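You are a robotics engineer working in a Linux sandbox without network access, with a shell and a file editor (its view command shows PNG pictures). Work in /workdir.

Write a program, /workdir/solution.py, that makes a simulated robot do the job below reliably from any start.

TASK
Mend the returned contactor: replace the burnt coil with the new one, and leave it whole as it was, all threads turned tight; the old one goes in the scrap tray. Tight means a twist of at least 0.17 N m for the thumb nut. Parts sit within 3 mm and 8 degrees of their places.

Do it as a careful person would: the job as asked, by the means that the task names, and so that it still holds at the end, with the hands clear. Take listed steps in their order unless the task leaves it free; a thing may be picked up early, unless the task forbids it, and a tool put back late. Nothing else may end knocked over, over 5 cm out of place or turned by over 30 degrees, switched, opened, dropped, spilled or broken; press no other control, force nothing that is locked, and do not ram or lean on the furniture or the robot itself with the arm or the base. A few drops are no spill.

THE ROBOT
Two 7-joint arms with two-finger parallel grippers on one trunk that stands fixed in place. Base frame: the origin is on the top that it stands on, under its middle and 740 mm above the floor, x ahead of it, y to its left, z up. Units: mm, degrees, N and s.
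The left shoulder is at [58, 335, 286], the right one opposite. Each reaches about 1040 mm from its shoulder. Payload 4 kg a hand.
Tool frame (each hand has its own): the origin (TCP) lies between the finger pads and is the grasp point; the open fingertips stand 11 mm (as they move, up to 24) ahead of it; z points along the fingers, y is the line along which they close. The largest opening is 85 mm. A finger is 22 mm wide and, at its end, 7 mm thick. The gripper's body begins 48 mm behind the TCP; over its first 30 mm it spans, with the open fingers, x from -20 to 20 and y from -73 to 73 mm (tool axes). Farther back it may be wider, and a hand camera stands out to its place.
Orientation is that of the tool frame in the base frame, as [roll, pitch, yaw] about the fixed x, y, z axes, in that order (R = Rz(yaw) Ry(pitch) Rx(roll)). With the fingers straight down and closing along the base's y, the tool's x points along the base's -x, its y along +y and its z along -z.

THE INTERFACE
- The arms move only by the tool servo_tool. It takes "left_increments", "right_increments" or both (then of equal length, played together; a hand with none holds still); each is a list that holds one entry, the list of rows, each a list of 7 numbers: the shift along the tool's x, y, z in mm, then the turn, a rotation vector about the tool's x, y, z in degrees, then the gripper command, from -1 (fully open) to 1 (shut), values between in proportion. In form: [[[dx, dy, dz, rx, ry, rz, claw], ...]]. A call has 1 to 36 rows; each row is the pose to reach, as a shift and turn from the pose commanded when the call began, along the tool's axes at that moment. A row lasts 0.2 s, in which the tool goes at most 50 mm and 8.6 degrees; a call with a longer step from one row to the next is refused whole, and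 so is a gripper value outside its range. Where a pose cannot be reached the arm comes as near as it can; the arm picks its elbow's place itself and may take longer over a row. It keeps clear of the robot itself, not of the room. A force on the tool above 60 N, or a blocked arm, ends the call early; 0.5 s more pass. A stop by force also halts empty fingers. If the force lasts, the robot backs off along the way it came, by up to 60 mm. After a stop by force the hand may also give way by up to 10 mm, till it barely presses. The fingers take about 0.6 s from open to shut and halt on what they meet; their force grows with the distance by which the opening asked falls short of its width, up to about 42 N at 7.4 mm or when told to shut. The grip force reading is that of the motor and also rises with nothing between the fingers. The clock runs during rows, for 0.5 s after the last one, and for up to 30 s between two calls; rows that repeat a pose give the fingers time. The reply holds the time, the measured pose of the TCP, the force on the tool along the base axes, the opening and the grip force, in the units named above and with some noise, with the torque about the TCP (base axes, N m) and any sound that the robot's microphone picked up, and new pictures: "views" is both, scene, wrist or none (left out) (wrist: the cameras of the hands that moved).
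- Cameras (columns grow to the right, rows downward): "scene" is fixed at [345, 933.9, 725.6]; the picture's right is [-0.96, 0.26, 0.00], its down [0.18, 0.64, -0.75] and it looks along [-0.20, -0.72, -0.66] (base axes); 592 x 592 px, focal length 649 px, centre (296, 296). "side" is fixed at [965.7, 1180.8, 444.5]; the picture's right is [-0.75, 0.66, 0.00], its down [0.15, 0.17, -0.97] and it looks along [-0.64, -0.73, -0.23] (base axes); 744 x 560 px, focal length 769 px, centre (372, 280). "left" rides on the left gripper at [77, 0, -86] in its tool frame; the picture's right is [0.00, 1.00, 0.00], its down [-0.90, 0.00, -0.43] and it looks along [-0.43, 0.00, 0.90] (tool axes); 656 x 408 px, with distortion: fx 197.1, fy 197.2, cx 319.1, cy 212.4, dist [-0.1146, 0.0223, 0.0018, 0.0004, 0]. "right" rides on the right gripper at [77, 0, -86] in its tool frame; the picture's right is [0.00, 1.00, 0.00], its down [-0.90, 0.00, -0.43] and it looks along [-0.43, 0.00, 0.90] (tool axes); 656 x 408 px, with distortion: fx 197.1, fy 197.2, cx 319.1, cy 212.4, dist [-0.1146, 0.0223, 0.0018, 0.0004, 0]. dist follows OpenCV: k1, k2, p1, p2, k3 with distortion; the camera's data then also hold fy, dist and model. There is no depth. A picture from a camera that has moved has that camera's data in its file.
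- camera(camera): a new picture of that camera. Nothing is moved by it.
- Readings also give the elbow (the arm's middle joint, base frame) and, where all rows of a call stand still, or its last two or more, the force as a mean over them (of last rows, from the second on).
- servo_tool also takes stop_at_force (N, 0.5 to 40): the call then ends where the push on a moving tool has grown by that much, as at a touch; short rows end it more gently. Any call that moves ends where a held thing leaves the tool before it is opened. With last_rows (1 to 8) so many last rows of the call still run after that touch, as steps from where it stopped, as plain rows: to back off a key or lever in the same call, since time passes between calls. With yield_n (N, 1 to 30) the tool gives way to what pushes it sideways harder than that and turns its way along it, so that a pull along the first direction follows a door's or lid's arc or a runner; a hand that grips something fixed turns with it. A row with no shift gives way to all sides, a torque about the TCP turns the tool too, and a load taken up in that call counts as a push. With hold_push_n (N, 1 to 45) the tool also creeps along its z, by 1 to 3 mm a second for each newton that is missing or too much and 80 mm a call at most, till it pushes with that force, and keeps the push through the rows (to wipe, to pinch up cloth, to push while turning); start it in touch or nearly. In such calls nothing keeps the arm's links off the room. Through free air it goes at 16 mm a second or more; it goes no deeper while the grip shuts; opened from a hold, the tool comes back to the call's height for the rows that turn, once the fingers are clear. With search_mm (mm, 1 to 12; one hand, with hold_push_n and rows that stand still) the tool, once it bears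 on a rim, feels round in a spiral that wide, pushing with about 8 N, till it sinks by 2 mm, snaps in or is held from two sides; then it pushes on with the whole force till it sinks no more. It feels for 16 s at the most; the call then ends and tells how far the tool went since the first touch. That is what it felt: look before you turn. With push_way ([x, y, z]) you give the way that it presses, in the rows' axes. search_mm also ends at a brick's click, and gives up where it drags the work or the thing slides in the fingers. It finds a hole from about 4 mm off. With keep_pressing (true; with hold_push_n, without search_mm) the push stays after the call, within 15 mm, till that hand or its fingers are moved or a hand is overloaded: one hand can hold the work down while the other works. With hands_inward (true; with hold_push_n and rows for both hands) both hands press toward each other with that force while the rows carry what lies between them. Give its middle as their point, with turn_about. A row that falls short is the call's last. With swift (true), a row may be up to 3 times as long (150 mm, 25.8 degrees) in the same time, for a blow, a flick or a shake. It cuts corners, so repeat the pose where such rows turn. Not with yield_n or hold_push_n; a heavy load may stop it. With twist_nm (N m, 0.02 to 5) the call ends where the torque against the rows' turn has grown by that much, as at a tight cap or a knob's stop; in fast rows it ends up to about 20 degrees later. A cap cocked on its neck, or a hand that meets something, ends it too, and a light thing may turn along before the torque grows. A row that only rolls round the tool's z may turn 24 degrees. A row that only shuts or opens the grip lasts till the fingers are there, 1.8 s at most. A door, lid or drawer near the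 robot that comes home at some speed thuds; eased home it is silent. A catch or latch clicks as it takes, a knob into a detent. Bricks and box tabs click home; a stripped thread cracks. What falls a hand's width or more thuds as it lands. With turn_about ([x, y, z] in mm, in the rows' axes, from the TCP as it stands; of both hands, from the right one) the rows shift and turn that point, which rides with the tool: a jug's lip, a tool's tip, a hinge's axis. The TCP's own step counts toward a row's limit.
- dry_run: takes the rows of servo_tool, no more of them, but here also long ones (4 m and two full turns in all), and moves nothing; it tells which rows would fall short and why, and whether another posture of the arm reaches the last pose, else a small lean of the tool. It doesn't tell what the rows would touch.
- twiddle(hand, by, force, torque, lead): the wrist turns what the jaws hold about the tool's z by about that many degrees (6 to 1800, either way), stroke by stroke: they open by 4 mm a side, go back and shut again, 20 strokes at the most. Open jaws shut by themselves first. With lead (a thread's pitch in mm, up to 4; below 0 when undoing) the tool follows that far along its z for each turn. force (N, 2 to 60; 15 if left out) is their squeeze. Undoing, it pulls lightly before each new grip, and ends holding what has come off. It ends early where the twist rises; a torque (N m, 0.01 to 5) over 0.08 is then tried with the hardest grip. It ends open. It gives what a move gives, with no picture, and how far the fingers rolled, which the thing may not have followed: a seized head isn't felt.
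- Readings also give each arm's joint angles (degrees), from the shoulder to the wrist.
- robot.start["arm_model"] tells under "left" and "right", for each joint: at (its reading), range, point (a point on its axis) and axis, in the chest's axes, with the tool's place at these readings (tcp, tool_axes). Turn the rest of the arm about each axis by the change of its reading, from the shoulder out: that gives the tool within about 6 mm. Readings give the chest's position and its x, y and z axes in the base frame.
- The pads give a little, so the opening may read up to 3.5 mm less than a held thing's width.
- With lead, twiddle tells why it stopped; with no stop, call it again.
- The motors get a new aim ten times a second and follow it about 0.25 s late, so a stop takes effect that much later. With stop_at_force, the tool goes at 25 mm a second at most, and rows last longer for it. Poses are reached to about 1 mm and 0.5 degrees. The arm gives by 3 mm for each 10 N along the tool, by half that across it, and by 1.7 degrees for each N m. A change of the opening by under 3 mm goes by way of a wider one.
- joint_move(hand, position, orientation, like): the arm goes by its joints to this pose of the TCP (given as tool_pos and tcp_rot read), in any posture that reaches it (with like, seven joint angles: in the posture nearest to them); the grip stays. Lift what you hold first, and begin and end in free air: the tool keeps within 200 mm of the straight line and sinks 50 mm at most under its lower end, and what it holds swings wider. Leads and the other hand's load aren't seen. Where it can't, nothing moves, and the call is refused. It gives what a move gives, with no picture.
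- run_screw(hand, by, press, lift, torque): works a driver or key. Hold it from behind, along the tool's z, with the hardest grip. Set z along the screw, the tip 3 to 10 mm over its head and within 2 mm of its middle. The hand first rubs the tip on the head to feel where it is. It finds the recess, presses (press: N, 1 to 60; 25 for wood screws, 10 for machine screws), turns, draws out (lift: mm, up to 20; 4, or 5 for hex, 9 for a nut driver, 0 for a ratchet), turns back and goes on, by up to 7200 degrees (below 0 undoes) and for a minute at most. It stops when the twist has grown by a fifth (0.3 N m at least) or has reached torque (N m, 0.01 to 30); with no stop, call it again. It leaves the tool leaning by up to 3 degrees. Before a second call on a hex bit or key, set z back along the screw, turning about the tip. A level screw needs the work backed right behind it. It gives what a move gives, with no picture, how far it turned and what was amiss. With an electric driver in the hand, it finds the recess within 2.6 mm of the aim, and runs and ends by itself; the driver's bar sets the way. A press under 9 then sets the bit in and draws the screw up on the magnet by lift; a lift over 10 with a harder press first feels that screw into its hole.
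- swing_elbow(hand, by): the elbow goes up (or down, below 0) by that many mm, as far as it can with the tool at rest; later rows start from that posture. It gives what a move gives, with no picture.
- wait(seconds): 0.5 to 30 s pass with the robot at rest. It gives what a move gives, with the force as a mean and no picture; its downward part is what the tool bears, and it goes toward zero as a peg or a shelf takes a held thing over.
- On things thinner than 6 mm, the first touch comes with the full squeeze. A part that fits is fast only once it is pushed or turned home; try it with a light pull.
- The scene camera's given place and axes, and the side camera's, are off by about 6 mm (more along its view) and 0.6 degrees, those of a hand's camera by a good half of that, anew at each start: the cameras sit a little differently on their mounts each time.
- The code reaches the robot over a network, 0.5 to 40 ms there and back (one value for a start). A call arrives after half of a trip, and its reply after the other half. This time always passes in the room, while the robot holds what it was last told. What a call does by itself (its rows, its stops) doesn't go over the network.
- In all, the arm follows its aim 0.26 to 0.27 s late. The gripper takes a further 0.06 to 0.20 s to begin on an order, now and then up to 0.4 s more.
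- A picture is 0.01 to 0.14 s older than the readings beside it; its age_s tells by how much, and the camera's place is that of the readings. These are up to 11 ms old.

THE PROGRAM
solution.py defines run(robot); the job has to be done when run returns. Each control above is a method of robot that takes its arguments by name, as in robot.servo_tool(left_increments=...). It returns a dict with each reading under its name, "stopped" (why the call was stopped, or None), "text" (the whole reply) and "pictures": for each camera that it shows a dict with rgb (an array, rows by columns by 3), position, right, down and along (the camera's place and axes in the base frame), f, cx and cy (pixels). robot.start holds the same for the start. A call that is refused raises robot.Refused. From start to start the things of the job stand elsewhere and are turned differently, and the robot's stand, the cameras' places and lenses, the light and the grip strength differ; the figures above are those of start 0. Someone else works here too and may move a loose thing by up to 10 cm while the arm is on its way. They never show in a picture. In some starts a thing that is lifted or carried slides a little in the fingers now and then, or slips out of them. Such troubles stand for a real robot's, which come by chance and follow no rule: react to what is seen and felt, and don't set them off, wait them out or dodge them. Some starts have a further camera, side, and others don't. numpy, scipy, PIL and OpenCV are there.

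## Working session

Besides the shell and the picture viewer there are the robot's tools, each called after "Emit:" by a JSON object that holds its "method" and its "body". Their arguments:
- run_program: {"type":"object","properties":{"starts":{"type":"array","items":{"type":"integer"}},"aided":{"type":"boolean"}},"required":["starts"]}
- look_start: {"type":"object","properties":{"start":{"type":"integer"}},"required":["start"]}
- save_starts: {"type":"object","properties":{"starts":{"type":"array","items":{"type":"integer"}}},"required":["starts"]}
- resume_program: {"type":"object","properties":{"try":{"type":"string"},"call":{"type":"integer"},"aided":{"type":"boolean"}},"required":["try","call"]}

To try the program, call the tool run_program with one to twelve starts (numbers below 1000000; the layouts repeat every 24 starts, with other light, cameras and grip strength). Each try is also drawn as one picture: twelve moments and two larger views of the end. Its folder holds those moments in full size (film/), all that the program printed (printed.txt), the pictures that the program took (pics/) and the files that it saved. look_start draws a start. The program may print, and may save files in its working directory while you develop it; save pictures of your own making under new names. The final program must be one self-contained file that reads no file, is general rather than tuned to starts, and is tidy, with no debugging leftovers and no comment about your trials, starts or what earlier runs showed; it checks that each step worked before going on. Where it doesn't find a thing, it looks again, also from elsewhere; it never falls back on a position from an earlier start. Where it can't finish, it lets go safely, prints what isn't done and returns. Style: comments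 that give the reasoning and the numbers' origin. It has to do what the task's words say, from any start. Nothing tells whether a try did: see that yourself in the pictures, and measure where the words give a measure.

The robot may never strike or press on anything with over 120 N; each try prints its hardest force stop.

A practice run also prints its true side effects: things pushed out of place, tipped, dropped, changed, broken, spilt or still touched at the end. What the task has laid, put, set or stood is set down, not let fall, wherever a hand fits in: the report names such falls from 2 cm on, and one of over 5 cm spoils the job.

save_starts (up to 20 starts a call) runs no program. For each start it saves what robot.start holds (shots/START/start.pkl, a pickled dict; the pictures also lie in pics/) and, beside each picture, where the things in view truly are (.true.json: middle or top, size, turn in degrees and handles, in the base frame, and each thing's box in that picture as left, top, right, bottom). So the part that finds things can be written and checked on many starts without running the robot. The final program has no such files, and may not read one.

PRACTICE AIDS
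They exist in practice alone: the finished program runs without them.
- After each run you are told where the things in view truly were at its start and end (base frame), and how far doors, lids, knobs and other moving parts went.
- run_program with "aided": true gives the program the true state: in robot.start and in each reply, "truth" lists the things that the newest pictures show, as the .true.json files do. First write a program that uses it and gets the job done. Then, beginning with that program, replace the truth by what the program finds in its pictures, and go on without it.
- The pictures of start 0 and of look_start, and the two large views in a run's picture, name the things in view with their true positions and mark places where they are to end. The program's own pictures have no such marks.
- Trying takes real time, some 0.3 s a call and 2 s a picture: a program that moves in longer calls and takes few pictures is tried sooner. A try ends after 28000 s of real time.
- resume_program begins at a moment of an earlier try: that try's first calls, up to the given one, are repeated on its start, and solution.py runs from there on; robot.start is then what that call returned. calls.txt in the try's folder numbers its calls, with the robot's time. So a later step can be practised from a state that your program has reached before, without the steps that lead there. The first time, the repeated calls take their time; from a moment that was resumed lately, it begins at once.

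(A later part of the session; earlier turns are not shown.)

```bash
cd /workdir && sed -n 1,330p src/f_job.py
```

```text
# ---------------------------------------------------------------------------
# Planning one pick and place.
# ---------------------------------------------------------------------------

# grasp: the tool's pose in the part's frame. goal: where the part goes. last: whether that ends its journey.
Grasp = namedtuple('Grasp', 'arm pose width opening cost')
Step = namedtuple('Step', 'grasp goal last')
APPROACH = 60    # the straight run into and out of a grasp
LIFT = 55        # a carried part clears small unknown things
LEANS = (0, -15, 15, -30, 30, -38, 38, -45, 45, -51, 51)


def width_across(shape, axis):
    return np.ptp(shape.hull @ axis)


def flips_needed(R):
    """Quarter turns between a part's attitude and upright; more if neither x nor y can be the hinge."""
    tilt = angle_between(R[2], Z)
    return (tilt > 25) + (tilt > 110) + 0.6 * (tilt > 25 and np.abs(R[2, :2]).min() > 0.25)


class Planner:
    def __init__(self, cell):
        self.cell = cell
        self.bad_spots = []

    def spots(self, part):
        """Free places on the bench near the contactor, the best first."""
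        cell = self.cell
        local = np.array(list(itertools.product(range(-280, 281, 20), range(-120, 141, 20), [0])), float)
        places, reach = apply(cell.jig.pose, local) * (1, 1, 0), norm(part.shape.size[:2]) / 2
        # The bench's edge is in front, and a nut can roll.
        cost = norm(local) + np.maximum(0, -local[:, 1]) * (1.5 if part.shape is NUT else 0.3)
        free = gaps(places[:, None] + 5 * Z, reach, cell.things_but(part) + cell.fixtures()) > 22
        for spot in self.bad_spots:
            free &= norm(places[:, :2] - spot[:2]) > reach + 30
        # Unknown things and the bench's edge show as something other than bare bench.
        ring = places[:, None] + np.array([rot(turn * Z) @ X * r for turn in range(0, 360, 30) for r in (reach / 2, reach + 15)])
        bare = np.zeros(ring.shape[:2], bool)
        for view in cell.overview:
            uv, inside = view.project(ring)
            light, red, yellow = np.moveaxis(colour_of(sample(view.tone, uv)), -1, 0)
            bare |= inside & (view.trace([], ring)[1] < 0) & (np.abs(light) < 0.4) & (np.hypot(red, yellow) < 0.05)
        cost += 400 * (1 - bare.mean(1))
        order = [i for i in np.argsort(cost) if free[i]]
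        return places[order], cost[order]

    def bench_goals(self, part, attitudes, count):
        """Poses on the bench in these attitudes, turned every way, and their costs."""
        places, costs = self.spots(part)
        picked = []
        for i, place in enumerate(places):
            if len(picked) < count and all(norm(place - places[k]) > (25 if len(picked) < count / 2 else 60) for k in picked):
                picked.append(i)
        turns = [self.cell.jig.pose[:3, :3] @ rot(yaw * Z) @ R for R in attitudes for yaw in range(0, 360, 30)]
        poses = np.array([self.resting(part, R, np.zeros(3)) for R in turns])
        tipping = np.repeat([angle_between(R[2], part.settled(R)[2]) for R in attitudes], 12)
        return np.vstack([shifted(poses, places[i]) for i in picked]), (costs[picked, None] + tipping).ravel()

    @staticmethod
    def resting(part, R, place):
        """The pose with this rotation in which the part stands on that place."""
        hull = (part.shape.hull - part.shape.centre) @ R.T
        return frame(place - R @ part.shape.centre - hull[:, 2].min() * Z, R)

    def goals(self, part, where):
        """The poses that would end a part's journey, and their costs."""
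        cell = self.cell
        if where == 'seat':
            turns = range(0, 360, part.symmetry)
            poses = np.array([cell.housing.pose @ part.seat @ frame(R=rot(turn * Z)) for turn in turns])
            return poses, np.zeros(len(poses))
        if where == 'aside':
            return self.bench_goals(part, [np.eye(3)], 40)
        # In the tray any side may be up, and a slight tilt lets an arm reach closer to its column.
        options = list(itertools.product((0, -32, 32), (0, -18, 18), range(0, 360, 30), ((0, 0), (12, 0), (-12, 0), (0, 12), (0, -12))))
        attitudes = [np.eye(3)] + [R for R in part.attitudes[1:] if angle_between(R[2], part.pose[2, :3]) < 50]
        poses = [cell.tray.pose @ self.resting(part, rot((*tilt, 0)) @ rot(yaw * Z) @ R, np.array([x, y, 4]))
                 for R in attitudes for x, y, yaw, tilt in options]
        return np.array(poses), np.tile([norm([x, y]) + 4 * norm(tilt) for x, y, _, tilt in options], len(attitudes))

    def obstacles(self, part, in_housing):
        """The fingers are known to fit round a part that is in its place."""
        return self.cell.things_but(part, *(self.cell.contactor() if in_housing else []))

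    def grasps(self, part, pose, fitting, arms):
        """The ways to take the part where it lies: with fitting, only those from straight above it."""
        shape, options = part.shape, []
        upright = tilt_of(pose) < 25
        if upright:
            options += [(frame(part.grip, down(heading)), width_across(shape, Y), 0.0)
                        for heading in range(0, 360, min(part.symmetry, 180))]
        if not fitting:
            pinches = part.pinches
            if shape is NUT:    # any diameter will do that is level
                level = unit(np.cross(pose[2, :3], Z))
                axes = [level] if abs(pose[2, 2]) < 0.97 else [rot(turn * Z) @ X for turn in range(0, 180, 30)]
                pinches = [(axis, pinches[0][1]) for axis in axes]
            for (axis, point), side, lean in itertools.product(pinches, (1, -1), LEANS):
                if abs(pose[2, :3] @ axis) > 0.7:
                    continue
                width, y = width_across(shape, axis), side * axis
                z = rot(lean * y) @ unit(np.cross(y, np.cross(y, pose[2, :3])))
                # The pads are 37 mm long; near the bench only their lower corner can reach the part.
                surface = -shape.cast(point - 100 * z, z[None])[0][0] + 100 if shape is HEAD else 0
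                for rank, (overlap, aside) in enumerate(((11, 0), (6, 0), (3, 4), (2, 7))):
                    x = np.cross(y, z)
                    tip = point + min(overlap, 30 - surface) * z + aside * x * np.sign(pose[2, :3] @ x)
                    options.append((frame(tip - fingertip(width) * z, np.column_stack([x, y, z])), width,
                                    30 + 0.3 * abs(lean) + 12 * rank))
        if not options:
            return []
        in_housing = part.fitted is not None and pose is part.pose
        things, found = self.obstacles(part, in_housing), []
        tools = pose @ np.array([option[0] for option in options])
        for arm in arms:
            room = np.min([arm.posture(t)[3] for t in (tools, backed(tools, APPROACH), shifted(tools, 50 * Z))], axis=0)
            taken = set()
            for i in np.flatnonzero(room > 0):
                grasp, width, cost = options[i]
                key = tuple(np.round(grasp[:3, :3], 2).ravel())
                if key in taken or arm.clearance(tools[i:i + 1], width, things)[0] < 0.8:
                    continue
                run_in = np.array([backed(tools[i], d) for d in (0, APPROACH / 3, APPROACH)])
                for play in (22, 14, 8):
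                    gap = arm.clearance(run_in, min(85, width + play), things, bench=False)
                    if gap.min() > 2 and gap[-1] > 6:
                        cost += 2 * (22 - play) + 3 * max(0, 12 - gap.min()) + 3 * max(0, 12 - room[i])
                        found.append(Grasp(arm, grasp, width, min(85, width + play), cost + 40 * (arm is not self.cell.worker)))
                        taken.add(key)
                        break
        return found

    def steps(self, part, grasps, goals, costs, in_housing=False):
        """The pairs of grasp and goal that the arm can carry out, the cheapest first."""
        things, options = self.obstacles(part, in_housing), []
        for grasp in grasps:
            arm, up = grasp.arm, goals[:, 2, :3] @ grasp.pose[:3, :3]
            some = np.flatnonzero((np.abs(up[:, 1]) < 0.3) & (angle_between(up, -Z) < MAX_TILT))
            tools = goals[some] @ grasp.pose
            # Leaning fingers may meet the surface just before the part does; it then drops the rest.
            points, radii = arm.spheres(tools, grasp.width)
            floor = (goals[some, 2, :3] @ part.shape.hull.T).min(1) + goals[some, 2, 3]
            drop = np.maximum(0, floor - (points[..., 2] - radii).min(1))
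            tools[:, 2, 3] += drop
            ways = [shifted(tools, 100 * Z)] if in_housing else [shifted(tools, LIFT * Z), backed(tools, APPROACH)]
            room = np.min([arm.posture(t)[3] for t in (tools, *ways)], axis=0)
            roll = np.abs(arm.posture(tools)[2] - arm.posture((part.pose @ grasp.pose)[None])[2])
            total = (costs[some] + grasp.cost + 3 * np.maximum(0, 12 - room) + roll / 8 + 8 * drop
                     + angle_between(up[some], -Z) / 2)
            if in_housing and part.shape is NUT:    # from the side, the stud shows under the nut
                total += 30 * np.abs(tools[:, :3, 0] @ self.cell.housing.pose[:3, 0])
            options += [(total[i], grasp, tools[i]) for i in np.flatnonzero((room > 0) & (drop < 3.5))]
        options.sort(key=lambda option: option[0])
        for _, grasp, tool in options[:1000]:
            run_out = np.array([backed(tool, d) for d in (4, APPROACH / 3, APPROACH)])
            gap = grasp.arm.clearance(run_out, grasp.opening, things, bench=False)
            if gap[0] > 2.5 and gap[1:].min() > 7:
                yield grasp, tool @ inv(grasp.pose)

    def direct(self, part, pose, where, goals, grasps=None):
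        fitting = where == 'seat' or (part.fitted is not None and pose is part.pose)
        if grasps is None:
            grasps = self.grasps(part, pose, fitting, [self.cell.worker] if fitting else self.cell.arms)
        elif fitting:
            grasps = [g for g in grasps if g.arm is self.cell.worker and g.pose[2, 2] < -0.96
                      and (abs(g.pose[1, 1]) > 0.9 or part.shape is NUT)]
        return next(self.steps(part, grasps, *goals, where == 'seat'), None)

    def plan(self, part, where, held=None):
        """The next move: to the goal if one grasp will do, else to a better place or attitude."""
        cell, goals = self.cell, self.goals(part, where)
        step = self.direct(part, part.pose, where, goals, [held] if held else None)
        if step:
            return Step(*step, True)

        def moves(pose, grasps, fewer_than):
            """Moves onto the bench, in the order of the flips that are still needed afterwards."""
            for flips in sorted({flips_needed(R) for R in part.faces if flips_needed(R) < fewer_than}):
                # Let go 10 degrees short of a quarter turn, the part tips the rest of the way itself.
                faces = [R for R in part.faces if flips_needed(R) == flips]
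                short = [R @ rot(-10 * unit(np.cross(R[2], pose[2, :3]))) for R in faces
                         if 70 < angle_between(R[2], pose[2, :3]) < 115]
                stops = self.bench_goals(part, faces + short, 16)
                for move in itertools.islice(self.steps(part, grasps, *stops), 60 if flips == 0 else 8):
                    yield flips, move

        fitting = part.fitted is not None
        grasps = [held] if held else self.grasps(part, part.pose, fitting, [cell.worker] if fitting else cell.arms)
        now, fallback = flips_needed(part.pose[:3, :3]), None
        for flips, (grasp, goal) in moves(part.pose, grasps, now + 0.7):
            step = Step(grasp, goal, False)
            pose = self.resting(part, part.settled(goal[:3, :3]), apply(goal, part.shape.centre) * (1, 1, 0))
            if where == 'aside' or self.direct(part, pose, where, goals):
                return step
            if flips and next(moves(pose, self.grasps(part, pose, False, cell.arms), flips), None):
                return step
            fallback = fallback or step
        if fallback is None:
            raise Mishap(f'the {part.name} lies where the fingers cannot take it')
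        return fallback


# ---------------------------------------------------------------------------
# The job.
# ---------------------------------------------------------------------------

THREAD = 6.2     # turns between a tight nut and a free one; the pitch is 1 mm
TIGHT = 0.25     # N m, to be read twice running: three times the reading's noise above the 0.17 asked


class Job:
    def __init__(self, robot):
        self.cell = Cell(robot)
        self.planner = Planner(self.cell)
        self.grasp = None

    def persist(self, action, *arguments, tries=4):
        """Repeats an action till it ends without a mishap."""
        for _ in range(tries):
            try:
                return action(*arguments)
            except Mishap as mishap:
                trouble = mishap
                print(f'Trying again: {mishap}.')
                self.withdraw()
        raise Stuck(str(trouble))

    def withdraw(self):
        """Lets things come to rest, and takes empty hands straight back out of wherever they are."""
        self.cell.call('wait', seconds=1.5)
        for arm in self.cell.arms:
            with contextlib.suppress(Mishap):
                arm.aim = arm.pose
                if not arm.held and arm.opening < arm.reading('grip_width') - 1:
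                    arm.set_fingers(arm.reading('grip_width') + 12)
                for _ in range(4):
                    if arm.held or arm.clearance(arm.aim[None], arm.opening, self.cell.things_but())[0] > 25:
                        break
                    if arm.aim[2, 3] < 200:
                        arm.slide(backed(arm.aim, 30), 10)

    # -- picking and placing ------------------------------------------------------

    def measure(self, part, arm):
        """Checks from the hand that a part is still where it was. Returns how far it was off."""
        view, before = arm.look(), part.centre
        if part.fitted is None:
            return self.cell.confirm(part, [view])
        self.cell.track_contactor([view])
        self.cell.confirm(part, [view])
        return norm(part.centre - before)

    def close_in(self, part, grasp):
        """Brings the open fingers round a part, looking before and after in case it has been moved."""
        arm = grasp.arm
        if abs(arm.opening - grasp.opening) > 1:
            arm.set_fingers(grasp.opening)
        above = max(APPROACH, 145 - part.pose[2, 3] - part.grip[2] if part.fitted is not None else 0)
        self.cell.make_way(arm, [part.pose @ grasp.pose])
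        arm.travel(backed(part.pose @ grasp.pose, above))
        self.measure(part, arm)
        tool = part.pose @ grasp.pose
        arm.slide(backed(tool, above), 5)
        if arm.slide(tool, 5, force=5) and norm(arm.pose[:3, 3] - tool[:3, 3]) > 3:
            part.sure = False
            raise Mishap(f'the fingers met something beside the {part.name}')
        if self.measure(part, arm) > 3:
            raise Mishap(f'the {part.name} has shifted')
        if norm((part.pose @ grasp.pose - arm.pose)[:3, 3]) > 1:
            arm.slide(part.pose @ grasp.pose, 1, force=5)

    def take(self, part, grasp):
        """Shuts the fingers on the part, which that centres between them."""
        arm = grasp.arm
        miss = (inv(arm.pose) @ part.pose @ grasp.pose)[:3, 3] * (1, 0, 1)
        # The pads give, so the opening may read up to 3.5 mm under the part's width.
        if not -6 < arm.set_fingers(grasp.width - SQUEEZE) - grasp.width < 2.5:
            arm.set_fingers(grasp.opening)
            part.sure = False
            raise Mishap(f'the fingers did not close on the {part.name}')
        arm.held, arm.hold, self.grasp = part, shifted(inv(grasp.pose), miss), grasp

    def pick(self, part, grasp):
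        arm = grasp.arm
        self.close_in(part, grasp)
        self.take(part, grasp)
        self.lift(arm)

    def lift(self, arm):
        """Straight up: out of the housing and over its studs, or off the bench."""
        part, cell = arm.held, self.cell
        low = apply(part.pose, part.shape.hull)[:, 2].min()
        inside = HOUSING.distance(apply(inv(cell.housing.pose), part.centre * (1, 1, 0) + 15 * Z)) < 15
        goal = shifted(arm.aim, (max(130 - low, 10) if inside else LIFT) * Z)
        part.fitted = None
        if inside:
            arm.slide(shifted(arm.aim, min(part.entry + 3, goal[2, 3] - arm.aim[2, 3]) * Z), 3)
        arm.slide(goal, 10)

    def check_hold(self, arm, view):
        """Measures how the part sits in the fingers, as it may have slid."""
        part = arm.held
        view = copy.copy(view)
        view.near = [thing for thing in view.near if thing.name != 'held']
        others, results = self.cell.things_but(), []
        for slide in (0, 5):
            part.pose = shifted(arm.pose @ arm.hold, -slide * Z)
            fit(part, [view], others, PINCHED)
            results.append((self.cell.quality(part, [view], others), part.pose))
        score, pose = max(results, key=lambda result: result[0])
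        if score > 0.8 * SEEN:
            arm.hold = inv(arm.pose) @ pose
        part.pose = arm.pose @ arm.hold

    def release(self, arm):
        part, arm.held = arm.held, None
        arm.set_fingers(self.grasp.opening)
        return part

    def set_down(self, part, step, in_tray):
        cell, arm = self.cell, step.grasp.arm
        goal, tray = step.goal, cell.tray.pose
        cell.make_way(arm, [goal @ inv(arm.hold)])
        arm.travel(shifted(goal @ inv(arm.hold), LIFT * Z))
        view = arm.look()
        self.check_hold(arm, view)
```

```bash
cd /workdir && sed -n 330,600p src/f_job.py
```

```text
        self.check_hold(arm, view)
        if in_tray:
            cell.confirm(cell.tray, [view])
            goal = cell.tray.pose @ inv(tray) @ goal
        tool = goal @ inv(arm.hold)
        arm.slide(shifted(tool, (arm.aim[2, 3] - tool[2, 3]) * Z), 5)
        touched = arm.slide(shifted(tool, 5 * Z), 5, force=4) or arm.slide(shifted(tool, -6 * Z), 1, force=3)
        if not touched or arm.pose[2, 3] - tool[2, 3] > 6:
            arm.slide(shifted(arm.aim, 35 * Z), 10)
            self.planner.bad_spots.append(goal[:3, 3])
            cell.tray.sure &= not in_tray
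            raise Mishap(f'the place for the {part.name} is not clear')
        self.release(arm)
        place = part.centre * (1, 1, 0) + 4 * in_tray * Z
        part.pose = self.planner.resting(part, part.settled(part.pose[:3, :3]), place)
        arm.slide(backed(arm.aim, APPROACH), 15)
        with contextlib.suppress(Mishap):
            cell.confirm(part, [arm.look()])

    def insert(self, part, step):
        """Lowers the held part into its place, feeling round if it catches."""
        cell, arm = self.cell, step.grasp.arm
        turn = frame(R=(inv(cell.housing.pose) @ step.goal)[:3, :3])

        def tool_at(rise):
            return shifted(cell.housing.pose @ part.seat @ turn @ inv(arm.hold), rise * Z)

        # A part is tight on the stud only after turning; till then it rests on the thread's start.
        home, clear = THREAD * (part.shape is NUT), 132 - part.seat[2, 3]
        cell.make_way(arm, [tool_at(0)])
        views = []
        # From straight above, the held part hides much of the housing.
        for tool in (tool_at(clear + 5) @ frame(-50 * X), tool_at(clear)):
            if not views and arm.route(tool) is None:
                continue
            arm.travel(tool)
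            views.append(arm.look())
        self.check_hold(arm, views[-1])
        cell.track_contactor(views)
        arm.slide(tool_at(clear), 5)
        rise = part.entry + 3
        try:
            if arm.slide(tool_at(rise), 5, force=5):
                raise Mishap(f'the {part.name} met something above its place')
            views.append(arm.look())
            self.check_hold(arm, views[-1])
            cell.track_contactor(views)
            arm.slide(tool_at(rise), 1)
            for width in (1.5, 1.5, 2.5, 2.5, 0):
                arm.slide(tool_at(home - 3), 1.2, force=3)
                if part.pose[2, 3] - part.seat[2, 3] < home + 2:
                    break
                if not width:
                    raise Mishap(f'the {part.name} does not go in')
                self.feel_in(arm, width)
        except Mishap:
            if arm.held:
                arm.slide(shifted(arm.aim, (clear + part.seat[2, 3] - part.pose[2, 3]) * Z), 5)
            raise
        self.release(arm)
        part.fitted = shifted(part.seat @ turn, home * Z)
        cell.place_housing(cell.housing.pose)
        arm.slide(shifted(arm.aim, (165 - arm.aim[2, 3]) * Z), 12)
        self.check_seat(part, arm)

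    @staticmethod
    def feel_in(arm, width):
        """Circles out and back under a push too light to drag the jig, which slides at 8 N."""
        radii = width * np.minimum(np.linspace(0.3, 1.1, 30), np.linspace(5, 0, 30))
        arm.send([[*(rot(50 * k * Z) @ X * r)[:2], 0, 0, 0, 0.5 * r * np.sin(0.6 * k), arm.opening]
                  for k, r in enumerate(radii)], hold_push_n=3)

    def check_seat(self, part, arm, tolerance=3.0):
        cell, view = self.cell, arm.look()
        cell.track_contactor([view])
        seat, others = part.pose, cell.things_but(part)
        fit(part, [view], others, (2, 2, 2, 3, 3, 3))
        off, score = inv(seat) @ part.pose, cell.quality(part, [view], others)
        part.pose = seat
        if score < SEEN or norm(off[:3, 3]) > tolerance or tilt_of(off) > 6:
            part.sure = False
            raise Mishap(f'the {part.name} does not sit right')

    def move(self, part, where):
        """Takes a part 'aside', into the 'tray' or to its 'seat', by as many steps as that needs."""
        cell = self.cell
        for _ in range(8):
            arm = next((arm for arm in cell.arms if arm.held), None)
            if where == 'tray' and not cell.tray.sure:
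                self.find(cell.tray)
            if not arm and not part.sure:
                cell.locate(part)
            if where == 'aside' and not arm and JIG.distance(apply(inv(cell.jig.pose), part.centre)) > 15 \
                    and part.centre[2] < 55:
                return
            held = self.grasp._replace(pose=inv(arm.hold)) if arm else None
            if arm and where == 'seat':    # it would not go in, so it is gripped anew
                self.set_down(part, self.planner.plan(part, 'aside', held), False)
                continue
            step = self.planner.plan(part, where, held)
            if not arm:
                self.pick(part, step.grasp)
            if step.last and where == 'seat':
                return self.insert(part, step)
            self.set_down(part, step, step.last and where == 'tray')
            if step.last and where == 'tray':
                if not part.sure:
                    cell.locate(part)
                if (np.abs(apply(inv(cell.tray.pose), part.centre)) < (68, 53, 32)).all():
                    return
        raise Mishap(f'the {part.name} could not be brought to its place')

    def find(self, item):
        cell = self.cell
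        if item.pose is None or not cell.examine(item, item.centre, cell.things_but(item)):
            cell.search(item)

    # -- the thumb nuts -------------------------------------------------------------

    def nut_grasp(self, nut, undoing):
        """The grasp at the start of the longest stroke that the arm has room for, and its angle."""
        arm, headings = self.cell.worker, np.arange(0, 360, 6)
        grasps = np.array([frame(nut.grip, down(heading)) for heading in headings])
        tools = nut.pose @ grasps
        _, _, roll, room = arm.posture(tools)
        free = (room > 8) & (arm.clearance(tools, 45, self.planner.obstacles(nut, True)) > 6)
        runs = [list(run) for ok, run in itertools.groupby(np.argsort(roll), lambda i: free[i]) if ok]
        run = max(runs, key=len, default=[])
        if len(run) < 6:
            raise Stuck('there is no room to turn a thumb nut')
        while len(run) > 37:    # 216 degrees, there and back, fit into one call
            run.pop(0 if abs(roll[run[0]]) > abs(roll[run[-1]]) else -1)
        width = width_across(NUT, Y)
        return Grasp(arm, grasps[run[0 if undoing else -1]], width, width + 20, 0), 6.0 * (len(run) - 1)

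    def stroke(self, nut, arm, angle, stride=24, **options):
        """Grips the nut, turns it by the angle (clockwise above zero), lets go and turns back."""
        shut, wide = width_across(NUT, Y) - 6, width_across(NUT, Y) + 10
        turns = np.linspace(0, angle, int(np.ceil(abs(angle) / stride)) + 1)
        raised = nut.fitted[2, 3] - nut.seat[2, 3]
        sink = raised - np.clip(raised - turns / 360, 0, THREAD)
        rows = [[0, 0, z, 0, 0, turn, shut] for z, turn in zip(sink, turns)]
        rows.append(rows[-1])
        back = np.linspace(angle, 0, int(np.ceil(abs(angle) / 24)) + 1)
        rows += [[0, 0, sink[-1], 0, 0, turn, wide] for turn in back]
        stopped = arm.send(rows, **options)
        if not stopped:
            nut.fitted = shifted(nut.fitted, -sink[-1] * Z)
            nut.pose = self.cell.housing.pose @ nut.fitted
        return stopped

    def unscrew(self, nut):
        cell = self.cell
        if not nut.sure:
            cell.locate(nut)
        if nut.fitted is None:
            return
        grasp, angle = self.nut_grasp(nut, undoing=True)
        arm = grasp.arm
        self.close_in(nut, grasp)
        left = 360 * (THREAD - (nut.fitted[2, 3] - nut.seat[2, 3]) + 0.5)
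        for _ in range(8):
            while left > 1:
                if self.stroke(nut, arm, -min(angle, left)):
                    raise Mishap('the hand was stopped while undoing a thumb nut')
                left -= min(angle, left)
            # A light pull tells whether it is off its thread; a harder one would lift the housing.
            tool = arm.aim
            self.take(nut, grasp)
            if not arm.slide(shifted(tool, 5 * Z), 0.5, force=3):
                return self.lift(arm)
            arm.slide(tool, 1)
            self.release(arm)
            left = 360
        raise Stuck('a thumb nut does not come off')

    def tighten(self, nut):
        cell = self.cell
        if not nut.sure:
            cell.locate(nut)
        if nut.fitted is None:
            self.move(nut, 'seat')
        grasp, angle = self.nut_grasp(nut, undoing=False)
        arm = grasp.arm
        self.close_in(nut, grasp)
        rest, turned_by = arm.reading('ft_torque')[2], 0
        while turned_by < 360 * (THREAD + 4):
            # The stop acts 0.25 s late, so the last turn is taken slowly.
            fast = nut.fitted[2, 3] - nut.seat[2, 3] > 0.6 + angle / 360
            stroke = angle - 30 if not fast else angle
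            stroke = min(stroke, 168) if not fast else stroke
            start = arm.aim
            turned_by += stroke
            if not self.stroke(nut, arm, stroke, 24 if fast else 7, twist_nm=0.2 if fast else 0.12):
                continue
            if self.draw_up(arm, start, angle, rest):
                break
            arm.set_fingers(grasp.opening)
            self.roll_to(arm, start)
        else:
            raise Mishap('a thumb nut does not get tight')
        arm.set_fingers(grasp.opening)
        arm.slide(shifted(arm.aim, 40 * Z), 12)
        nut.fitted = frame(nut.seat[:3, 3], nut.fitted[:3, :3])
        self.check_seat(nut, arm, 1.5)

    def draw_up(self, arm, start, angle, rest):
        """Turns on in small steps with the hardest grip. Says whether the twist reached TIGHT."""
        arm.set_fingers(0)
        left = angle - (rotvec(start[:3, :3].T @ arm.aim[:3, :3])[2] + 30) % 360 + 30
        twists = [0]
        for _ in range(int(min(left, 45) / 3)):
            arm.send([[0, 0, 0, 0, 0, 3, 0]])
            twists.append(arm.reading('ft_torque')[2] - rest)
            if min(twists[-2:]) > TIGHT:
                return True
        return False

    @staticmethod
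    def roll_to(arm, tool):
        """Turns back to the start of a stroke, the way it came."""
        turn = (rotvec(tool[:3, :3].T @ arm.aim[:3, :3])[2] + 30) % 360 - 30
        arm.send([[0, 0, 0, 0, 0, -t, arm.opening] for t in np.linspace(0, turn, 12)])
        arm.slide(tool, 1)

    # -- all of it --------------------------------------------------------------------

    def tasks(self):
        cell = self.cell
        tasks = [('find the contactor', cell.survey), ('find the new coil', self.find, cell.new_coil)]
        for nut in cell.nuts:
            tasks += [('undo a thumb nut', self.unscrew, nut), ('lay the nut aside', self.move, nut, 'aside')]
        tasks += [('lift off the head', self.move, cell.head, 'aside'),
                  ('lift out the armature', self.move, cell.armature, 'aside'),
                  ('put the burnt coil in the scrap tray', self.move, cell.burnt_coil, 'tray')]
        tasks += [(f'fit the {part.name}', self.move, part, 'seat') for part in (cell.new_coil, cell.armature, cell.head)]
        return tasks + [('put on and tighten a thumb nut', self.tighten, nut) for nut in cell.nuts]

    def let_go(self):
        """Sets down whatever is still held, and raises the hands."""
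        cell = self.cell
        for arm in cell.arms:
            with contextlib.suppress(Mishap, Stuck):
                if arm.held:
                    self.set_down(arm.held, self.planner.plan(arm.held, 'aside', self.grasp._replace(pose=inv(arm.hold))), False)
            with contextlib.suppress(Mishap):
                if arm.held:
                    arm.slide(shifted(arm.aim, -arm.aim[2, 3] * Z), 3, force=3)
                    self.release(arm)
        self.withdraw()
        for arm in cell.arms:
            with contextlib.suppress(Mishap):
                if arm.aim[2, 3] < 220:
                    arm.travel(shifted(arm.aim, (240 - arm.aim[2, 3]) * Z))


def run(robot):
    job = Job(robot)
    tasks = job.tasks()
    try:
        while tasks:
            job.persist(*tasks[0][1:], tries=8)
            tasks.pop(0)
        print('The contactor is mended.')
    except (Stuck, robot.Refused) as reason:
        print(f'Stopped: {reason}. Not done: ' + '; '.join(task[0] for task in tasks) + '.')
    job.let_go()
```

```bash
cd /workdir && cat src/c_vision.py
```

```text
# ---------------------------------------------------------------------------
# Seeing: the models are laid over the pictures and moved till they match.
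# ---------------------------------------------------------------------------

def sample(image, uv):
    flat = np.asarray(uv, np.float32).reshape(-1, 2)
    table = np.resize(flat, (len(flat) // 512 + 1, 512, 2))    # remap takes no very long rows
    values = cv2.remap(image, table, None, cv2.INTER_LINEAR, borderMode=cv2.BORDER_REPLICATE)
    return values.reshape(-1, 3)[:len(flat)].reshape(*uv.shape[:-1], 3)


def colour_of(tone):
    """Brightness and two hues of pixels, such that shading changes only the first."""
    r, g, b = np.moveaxis(tone, -1, 0)
    light = (r + g + b) / 3
    return np.stack([np.log(light + 0.08), (r - g) / (light + 0.15), ((r + g) / 2 - b) / (light + 0.15)], -1)


def likelihood(colour, material):
    """Log density of a colour on a material, with long tails for glints and blurred edges."""
    off = np.sum(((colour - MEAN[material]) / SPREAD[material]) ** 2, axis=-1)
    return -4.5 * np.log1p(off / 6) - np.log(SPREAD[material]).sum(-1)


def evidence(colour, material, behind):
    """How much better a colour fits the material than whatever would be seen without it."""
    ground = np.maximum(likelihood(colour, MATERIALS.index('bench')), likelihood(colour, MATERIALS.index('shade')) - 1)
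    ground = np.maximum(ground - np.where(behind == 0, 0, 2), likelihood(colour, behind))
    gain = likelihood(colour, material) - np.maximum(ground, 0)
    # A pale part on the pale bench tells nothing either way, so a small loss counts as none.
    return np.clip(gain - np.clip(gain, -1.5, 0), -3, 3) / 3


class Camera:
    """The correction to a camera's given place, in its own axes, and how well that is known."""

    def __init__(self):
        self.mount = np.eye(4)
        self.stiffness = np.diag(1 / np.square((3, 3, 6, 0.35, 0.35, 0.35)))    # the stated errors


class View:
    def __init__(self, picture, camera, near=()):
        self.camera, self.near = camera, list(near)
        u, _, vt = np.linalg.svd(np.column_stack([picture['right'], picture['down'], picture['along']]))
        self.given = frame(picture['position'], u @ vt)
        self.focal = np.array([picture['f'], picture.get('fy', picture['f'])])
        self.middle = np.array([picture['cx'], picture['cy']]) - 0.5
        self.dist = np.array(picture.get('dist', np.zeros(5)), float)
        rgb = np.asarray(picture['rgb'], np.float32)
        # Most of the brighter half of a picture is bench: that sets white balance and exposure.
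        pixels = rgb[::6, ::6].reshape(-1, 3)
        light = pixels.min(1)
        self.tone = rgb / np.maximum(np.median(pixels[light >= np.median(light)], axis=0), 1)

    @property
    def pose(self):
        return self.given @ self.camera.mount

    @property
    def eye(self):
        return self.pose[:3, 3]

    def project(self, points):
        """Pixel coordinates, and whether they lie in the picture."""
        local = apply(inv(self.pose), points)
        x, y = np.moveaxis(local[..., :2] / np.maximum(local[..., 2:], 1), -1, 0)
        k1, k2, p1, p2, k3 = self.dist
        r2 = np.minimum(x * x + y * y, 9)
        radial = 1 + r2 * (k1 + r2 * (k2 + r2 * k3))
        uv = self.middle + self.focal * np.stack([x * radial + 2 * p1 * x * y + p2 * (r2 + 2 * x * x),
                                                  y * radial + 2 * p2 * x * y + p1 * (r2 + 2 * y * y)], -1)
        inside = (uv > 2).all(-1) & (uv < np.array(self.tone.shape[1::-1]) - 3).all(-1)
        return uv, inside & (local[..., 2] > 20) & (r2 < 4)

    def pixel(self, point):
        """The width of a pixel at that point, in mm."""
        return norm(point - self.eye) / self.focal[0]

    def grid(self, centre, step, count):
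        """A square of points around centre, facing the camera, and its two directions."""
        across = swing(Z, unit(centre - self.eye))[:, :2].T
        ticks = np.arange(-count, count + 1) * step
        return centre + np.stack(np.meshgrid(ticks, ticks), -1) @ across, across

    def trace(self, things, points):
        """What is seen toward the points: distance, index of the thing, material, face number.

        The robot's own parts count as things past the end of the list."""
        rays = unit(points.reshape(-1, 3) - self.eye)
        depth = np.full(len(rays), np.inf)
        owner, material, face = np.full(len(rays), -1), np.zeros(len(rays), int), np.zeros(len(rays))
        for index, thing in enumerate([*things, *self.near]):
            shape, toward = thing.shape, thing.centre - self.eye
            some = np.flatnonzero(rays @ toward > np.sqrt(max(0, toward @ toward - shape.radius ** 2)) - 1)
            if not len(some):
                continue
            eye, local = apply(inv(thing.pose), self.eye), rays[some] @ thing.pose[:3, :3]
            far, solid, axis = shape.cast(eye, local)
            nearer = far < depth[some]
            some, far, solid, axis, local = some[nearer], far[nearer], solid[nearer], axis[nearer], local[nearer]
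            level = (eye + local * far[:, None])[np.arange(len(far)), axis]
            level = np.where(shape.round[solid] & (axis < 2), solid, level)
            depth[some], owner[some], material[some] = far, index, shape.material[solid]
            face[some] = 1e5 * (index + 1) + 1e3 * (4 * material[some] + axis) + level
        return [a.reshape(points.shape[:-1]) for a in (depth, owner, material, face)]


def match_edges(view, thing, others, reach):
    """Looks for each visible edge of the model within reach pixels of where it should be.

    Returns the points, the directions across the edges, the offsets found along these (mm),
    the width of a pixel there, and how clear each edge was (0 to 1)."""
    spacing = max(3 * view.pixel(thing.centre), thing.shape.radius / 16)
    points, along, _ = thing.shape.outline(apply(inv(thing.pose), view.eye), spacing)
    points, along = apply(thing.pose, points), along @ thing.pose[:3, :3].T
    across = np.cross(unit(points - view.eye), along)
    keep = view.project(points)[1] & (norm(across) > 0.3)
    points, along, across = points[keep], along[keep], unit(across[keep])
    pixel = view.pixel(points)
    aside = across * pixel[:, None]
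    depth, owner, material, face = view.trace([thing, *others], points + np.multiply.outer([-0.7, 0, 0.7], aside))
    keep = ((depth[1] > norm(points - view.eye) - 0.8) & (np.abs(face[0] - face[2]) > 0.5)
            & (owner == 0).any(0) & (owner <= len(others)).all(0))
    points, along, across, pixel, aside = (a[keep] for a in (points, along, across, pixel, aside))
    material = material[:, keep]

    # The profile across each edge, in half pixels, averaged over three pixels along it.
    offsets = np.arange(-2 * reach - 3, 2 * reach + 4) / 2
    uv = view.project(points)[0]
    step, slide = view.project(points + aside)[0] - uv, unit(view.project(points + 0.1 * along)[0] - uv)
    line = uv[:, None] + offsets[:, None] * step[:, None]
    profile = np.mean([sample(view.tone, line + s * slide[:, None]) for s in (-1, 0, 1)], axis=0)
    slope = norm(profile[:, 4:] + profile[:, 3:-1] - profile[:, 1:-3] - profile[:, :-4]) / 2
    before, peak, after = slope[:, :-2], slope[:, 1:-1], slope[:, 2:]
    contrast = peak / (profile[:, 3:-3].mean(-1) + 0.2)
    clear = contrast ** 2 / (contrast ** 2 + 0.1 ** 2) * ((peak >= before) & (peak > after))
    colour = colour_of(profile)
    sides = likelihood(colour[:, :-6], material[0][:, None]) + likelihood(colour[:, 6:], material[2][:, None])
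    merit = (np.log(clear + 1e-3) + 0.5 * np.log(contrast + 1e-3) + 0.15 * sides
             - (offsets[3:-3] / reach) ** 2)
    best = np.arange(len(points)), merit.argmax(1)
    bend = np.minimum(before[best] - 2 * peak[best] + after[best], -1e-6)
    found = offsets[3:-3][best[1]] + np.clip((before[best] - after[best]) / bend, -1, 1) / 4
    return points, across, found * pixel, pixel, clear[best]


# How far a pose may be off (mm and degrees), by the way a thing is supported.
LEVEL = (10, 10, 0.01, 0.01, 0.01, 10)
FREE = (6, 6, 6, 8, 8, 8)
PINCHED = (0.3, 0.3, 4, 0.4, 0.4, 0.4)    # between the pads, its weight may make it slide down
FIXED = (0.01,) * 6


def fit(thing, views, others, spread, reaches=(6, 4, 3, 2, 2), calibrate=0.0):
    """Moves the thing till its edges lie on those in the pictures (Gauss-Newton).

    With calibrate, the camera's place on its mount is solved for as well. Its value is the share
    of the knowledge gained that is kept, as errors of the model do not average out."""
    camera = views[0].camera
    stiffness, total = np.zeros((12, 12)), np.zeros(12)
    stiffness[:6, :6] = np.diag(1 / np.square(spread))
    stiffness[6:, 6:] = camera.stiffness if calibrate else 1e9 * np.eye(6)
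    for reach in reaches:
        table = []
        for view in views:
            points, across, found, pixel, clear = match_edges(view, thing, others, reach)
            by_thing = np.c_[across, np.radians(np.cross(points - thing.centre, across))]
            by_camera = -np.c_[across, np.radians(np.cross(points - view.eye, across))] @ np.kron(np.eye(2), view.pose[:3, :3])
            table.append(np.c_[np.c_[by_thing, by_camera, found] / pixel[:, None], clear])
        rows, offsets, weights = np.split(np.vstack(table), [12, 13], axis=1)
        step = np.zeros(12)
        for width in reach * np.array([1, 0.6, 0.4, 0.3, 0.25]):
            weighted = (rows * weights / (1 + ((offsets - rows @ step[:, None]) / width) ** 2)).T
            normal = weighted @ rows + stiffness
            step = np.linalg.solve(normal, weighted @ offsets[:, 0] - stiffness @ total)
        total += step
        thing.pose = shifted(turned(thing.pose, step[3:6], thing.centre), step[:3])
        if calibrate:
            camera.mount = camera.mount @ frame(step[6:9], rot(step[9:]))
    if calibrate:
        camera.stiffness += calibrate * (np.linalg.inv(np.linalg.inv(normal)[6:, 6:]) - camera.stiffness)


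def agreement(thing, views, others):
    """The share of the model's edges that the pictures show, and the mean evidence of its colours."""
    edges, colours = [np.zeros(10)], [np.zeros(10)]    # a thing hardly in view is not well seen
    for view in views:
        _, _, found, pixel, clear = match_edges(view, thing, others, 2)
        edges.append(clear * np.exp(-0.5 * (found / pixel / 0.8) ** 2))
        points, _ = view.grid(thing.centre, thing.shape.radius / 18, 20)
        uv, inside = view.project(points)
        _, owner, material, _ = view.trace([thing, *others], points)
        shown = inside & (owner == 0)
        if shown.any():
            behind = view.trace(others, points[shown])[2]
            colours.append(evidence(colour_of(sample(view.tone, uv[shown])), material[shown], behind))
    return np.concatenate(edges).mean(), np.concatenate(colours).mean()


def grain(image):
    """The direction of the edges in a small picture, as a doubled angle times their clearness."""
    gx, gy = (cv2.Sobel(image, cv2.CV_32F, *d) / 4 for d in ((1, 0), (0, 1)))
    xx, yy, xy = ((a * b).sum(-1) for a, b in ((gx, gx), (gy, gy), (gx, gy)))
    floor = (0.15 * (image.mean(-1) + 0.2)) ** 2
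    return cv2.GaussianBlur(np.stack([xx - yy, 2 * xy], -1) / (xx + yy + floor)[..., None], (0, 0), 0.7)


def smoothed(view, centre, step):
    return cv2.GaussianBlur(view.tone, (0, 0), max(0.3, 0.4 * step / view.pixel(centre)))


def template_scores(shape, attitudes, view, others, centre, step, size, margin):
    """Slides a small drawing of the shape in each attitude over the picture around centre."""
    points, across = view.grid(centre, step, size + margin)
    uv, inside = view.project(points)
    depth, owner, behind, _ = view.trace(others, points)
    shown = inside & (depth > norm(centre - view.eye) - 0.5 * shape.radius) & (owner < len(others))
    tone = sample(smoothed(view, centre, step), uv)
    materials = np.unique(shape.material)
    layers = np.dstack([*(evidence(colour_of(tone), m, behind) for m in materials), grain(tone)]) * shown[..., None]
    side = 2 * size + 1
    patches = np.lib.stride_tricks.sliding_window_view(layers.astype(np.float32), (side, side), (0, 1))
    patches = patches.reshape((2 * margin + 1) ** 2, -1)

    rays = unit(view.grid(centre, step, size)[0].reshape(-1, 3) - view.eye)
    paint = np.random.default_rng(0).random((3 * len(MATERIALS) + 1, 3), np.float32)
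    drawings = []
    for R in attitudes:
        far, solid, axis = shape.cast((view.eye - centre) @ R + shape.centre, rays @ R)
        material = np.where(np.isfinite(far), shape.material[solid], -1).reshape(side, side)
        edges = grain(paint[np.where(material < 0, -1, 3 * material + axis.reshape(side, side))])
        # Edges are scaled so that a busy drawing has no advantage over a plain one.
        edges *= 2 * size / (np.sqrt((edges ** 2).sum()) + 1e-6)
        drawings.append(np.concatenate([material == materials[:, None, None], np.moveaxis(edges, -1, 0)]).ravel())
    return (patches @ np.array(drawings, np.float32).T).reshape(2 * margin + 1, 2 * margin + 1, -1), across


def propose(shape, attitudes, views, others, centre, radius, supports, count):
    """The best few poses of a shape that rests at one of the heights in supports near centre."""
    size = 15
    step = shape.radius / (size - 1)
    ticks = np.arange(-radius, radius + 1, step)
    drops = np.array([-((shape.hull - shape.centre) @ R[2]).min() for R in attitudes])
    places = np.array(list(itertools.product(centre[0] + ticks, centre[1] + ticks, supports)))
    places = places[:, None] + drops[:, None] * Z
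    centre = places.mean((0, 1))
    margin = min(22, int(np.abs(places - centre).max() / step) + 2)
    total = np.zeros(places.shape[:2])
    for view in views:
        if view.project(centre)[1]:
            scores, across = template_scores(shape, attitudes, view, others, centre, step, size, margin)
            rays, toward = places - view.eye, centre - view.eye
            on_grid = (rays * (toward @ toward / (rays @ toward))[..., None] - toward) @ across.T
            cell = np.clip(np.rint(on_grid / step).astype(int) + margin, 0, 2 * margin)
            total += scores[cell[..., 1], cell[..., 0], np.arange(len(attitudes))]
    poses = []
    for a in np.argsort(-total.max(0)):
        R, place = attitudes[a], places[total[:, a].argmax(), a]
        pose = frame(place - R @ shape.centre, R)
        if len(poses) < count and all(norm(rotvec(R.T @ p[:3, :3])) > 25 for p in poses):
            poses.append(pose)
    return poses, total.max() / size ** 2


def seeds(telltales, size, height, views, others, centre, radius):
    """Places where unexplained patches of the telltale colours show, the strongest first."""
    step = max(4.0, size / 6)
    ticks = np.arange(-radius, radius + 1, step)
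    points = np.stack([*np.meshgrid(centre[0] + ticks, centre[1] + ticks), np.full((len(ticks),) * 2, height)], -1)
    votes, voters = 0, 1
    for view in views:
        uv, inside = view.project(points)
        _, owner, behind, _ = view.trace(others, points)
        colour = colour_of(sample(view.tone, uv))
        # What belongs to a known thing is no news, and neither is the blur along its rim.
        signs = [weight * evidence(colour, MATERIALS.index(m), 0) * ~grown(behind == MATERIALS.index(m), 2)
                 for m, weight in telltales.items()]
        busy = np.isin(owner, [i for i, t in enumerate(others) if t.shape is LEAFLET]) | (owner >= len(others))
        shown = inside & ~grown(busy, 2)
        sign = np.maximum(np.max(signs, axis=0), 0) * shown
        # A patch much larger than the thing is something else.
        patch = cv2.GaussianBlur(sign, (0, 0), 0.35 * size / step) - cv2.GaussianBlur(sign, (0, 0), 1.2 * size / step)
        # Things beyond the bench show at another place in each picture, so no one picture counts for much.
        patch = np.maximum(patch, 0)
        votes, voters = votes + patch / (patch + 0.05), voters + cv2.GaussianBlur(1.0 * shown, (0, 0), 2)
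    strength = votes / voters
    window = np.ones((int(2 * size / step) | 1,) * 2)
    peaks = (strength >= cv2.dilate(strength, window)) & (strength > 0.04)
    return points[peaks][np.argsort(-strength[peaks])]


def grown(mask, cells):
    return cv2.dilate(mask.astype(np.uint8), np.ones((2 * cells + 1,) * 2)).astype(bool)
```

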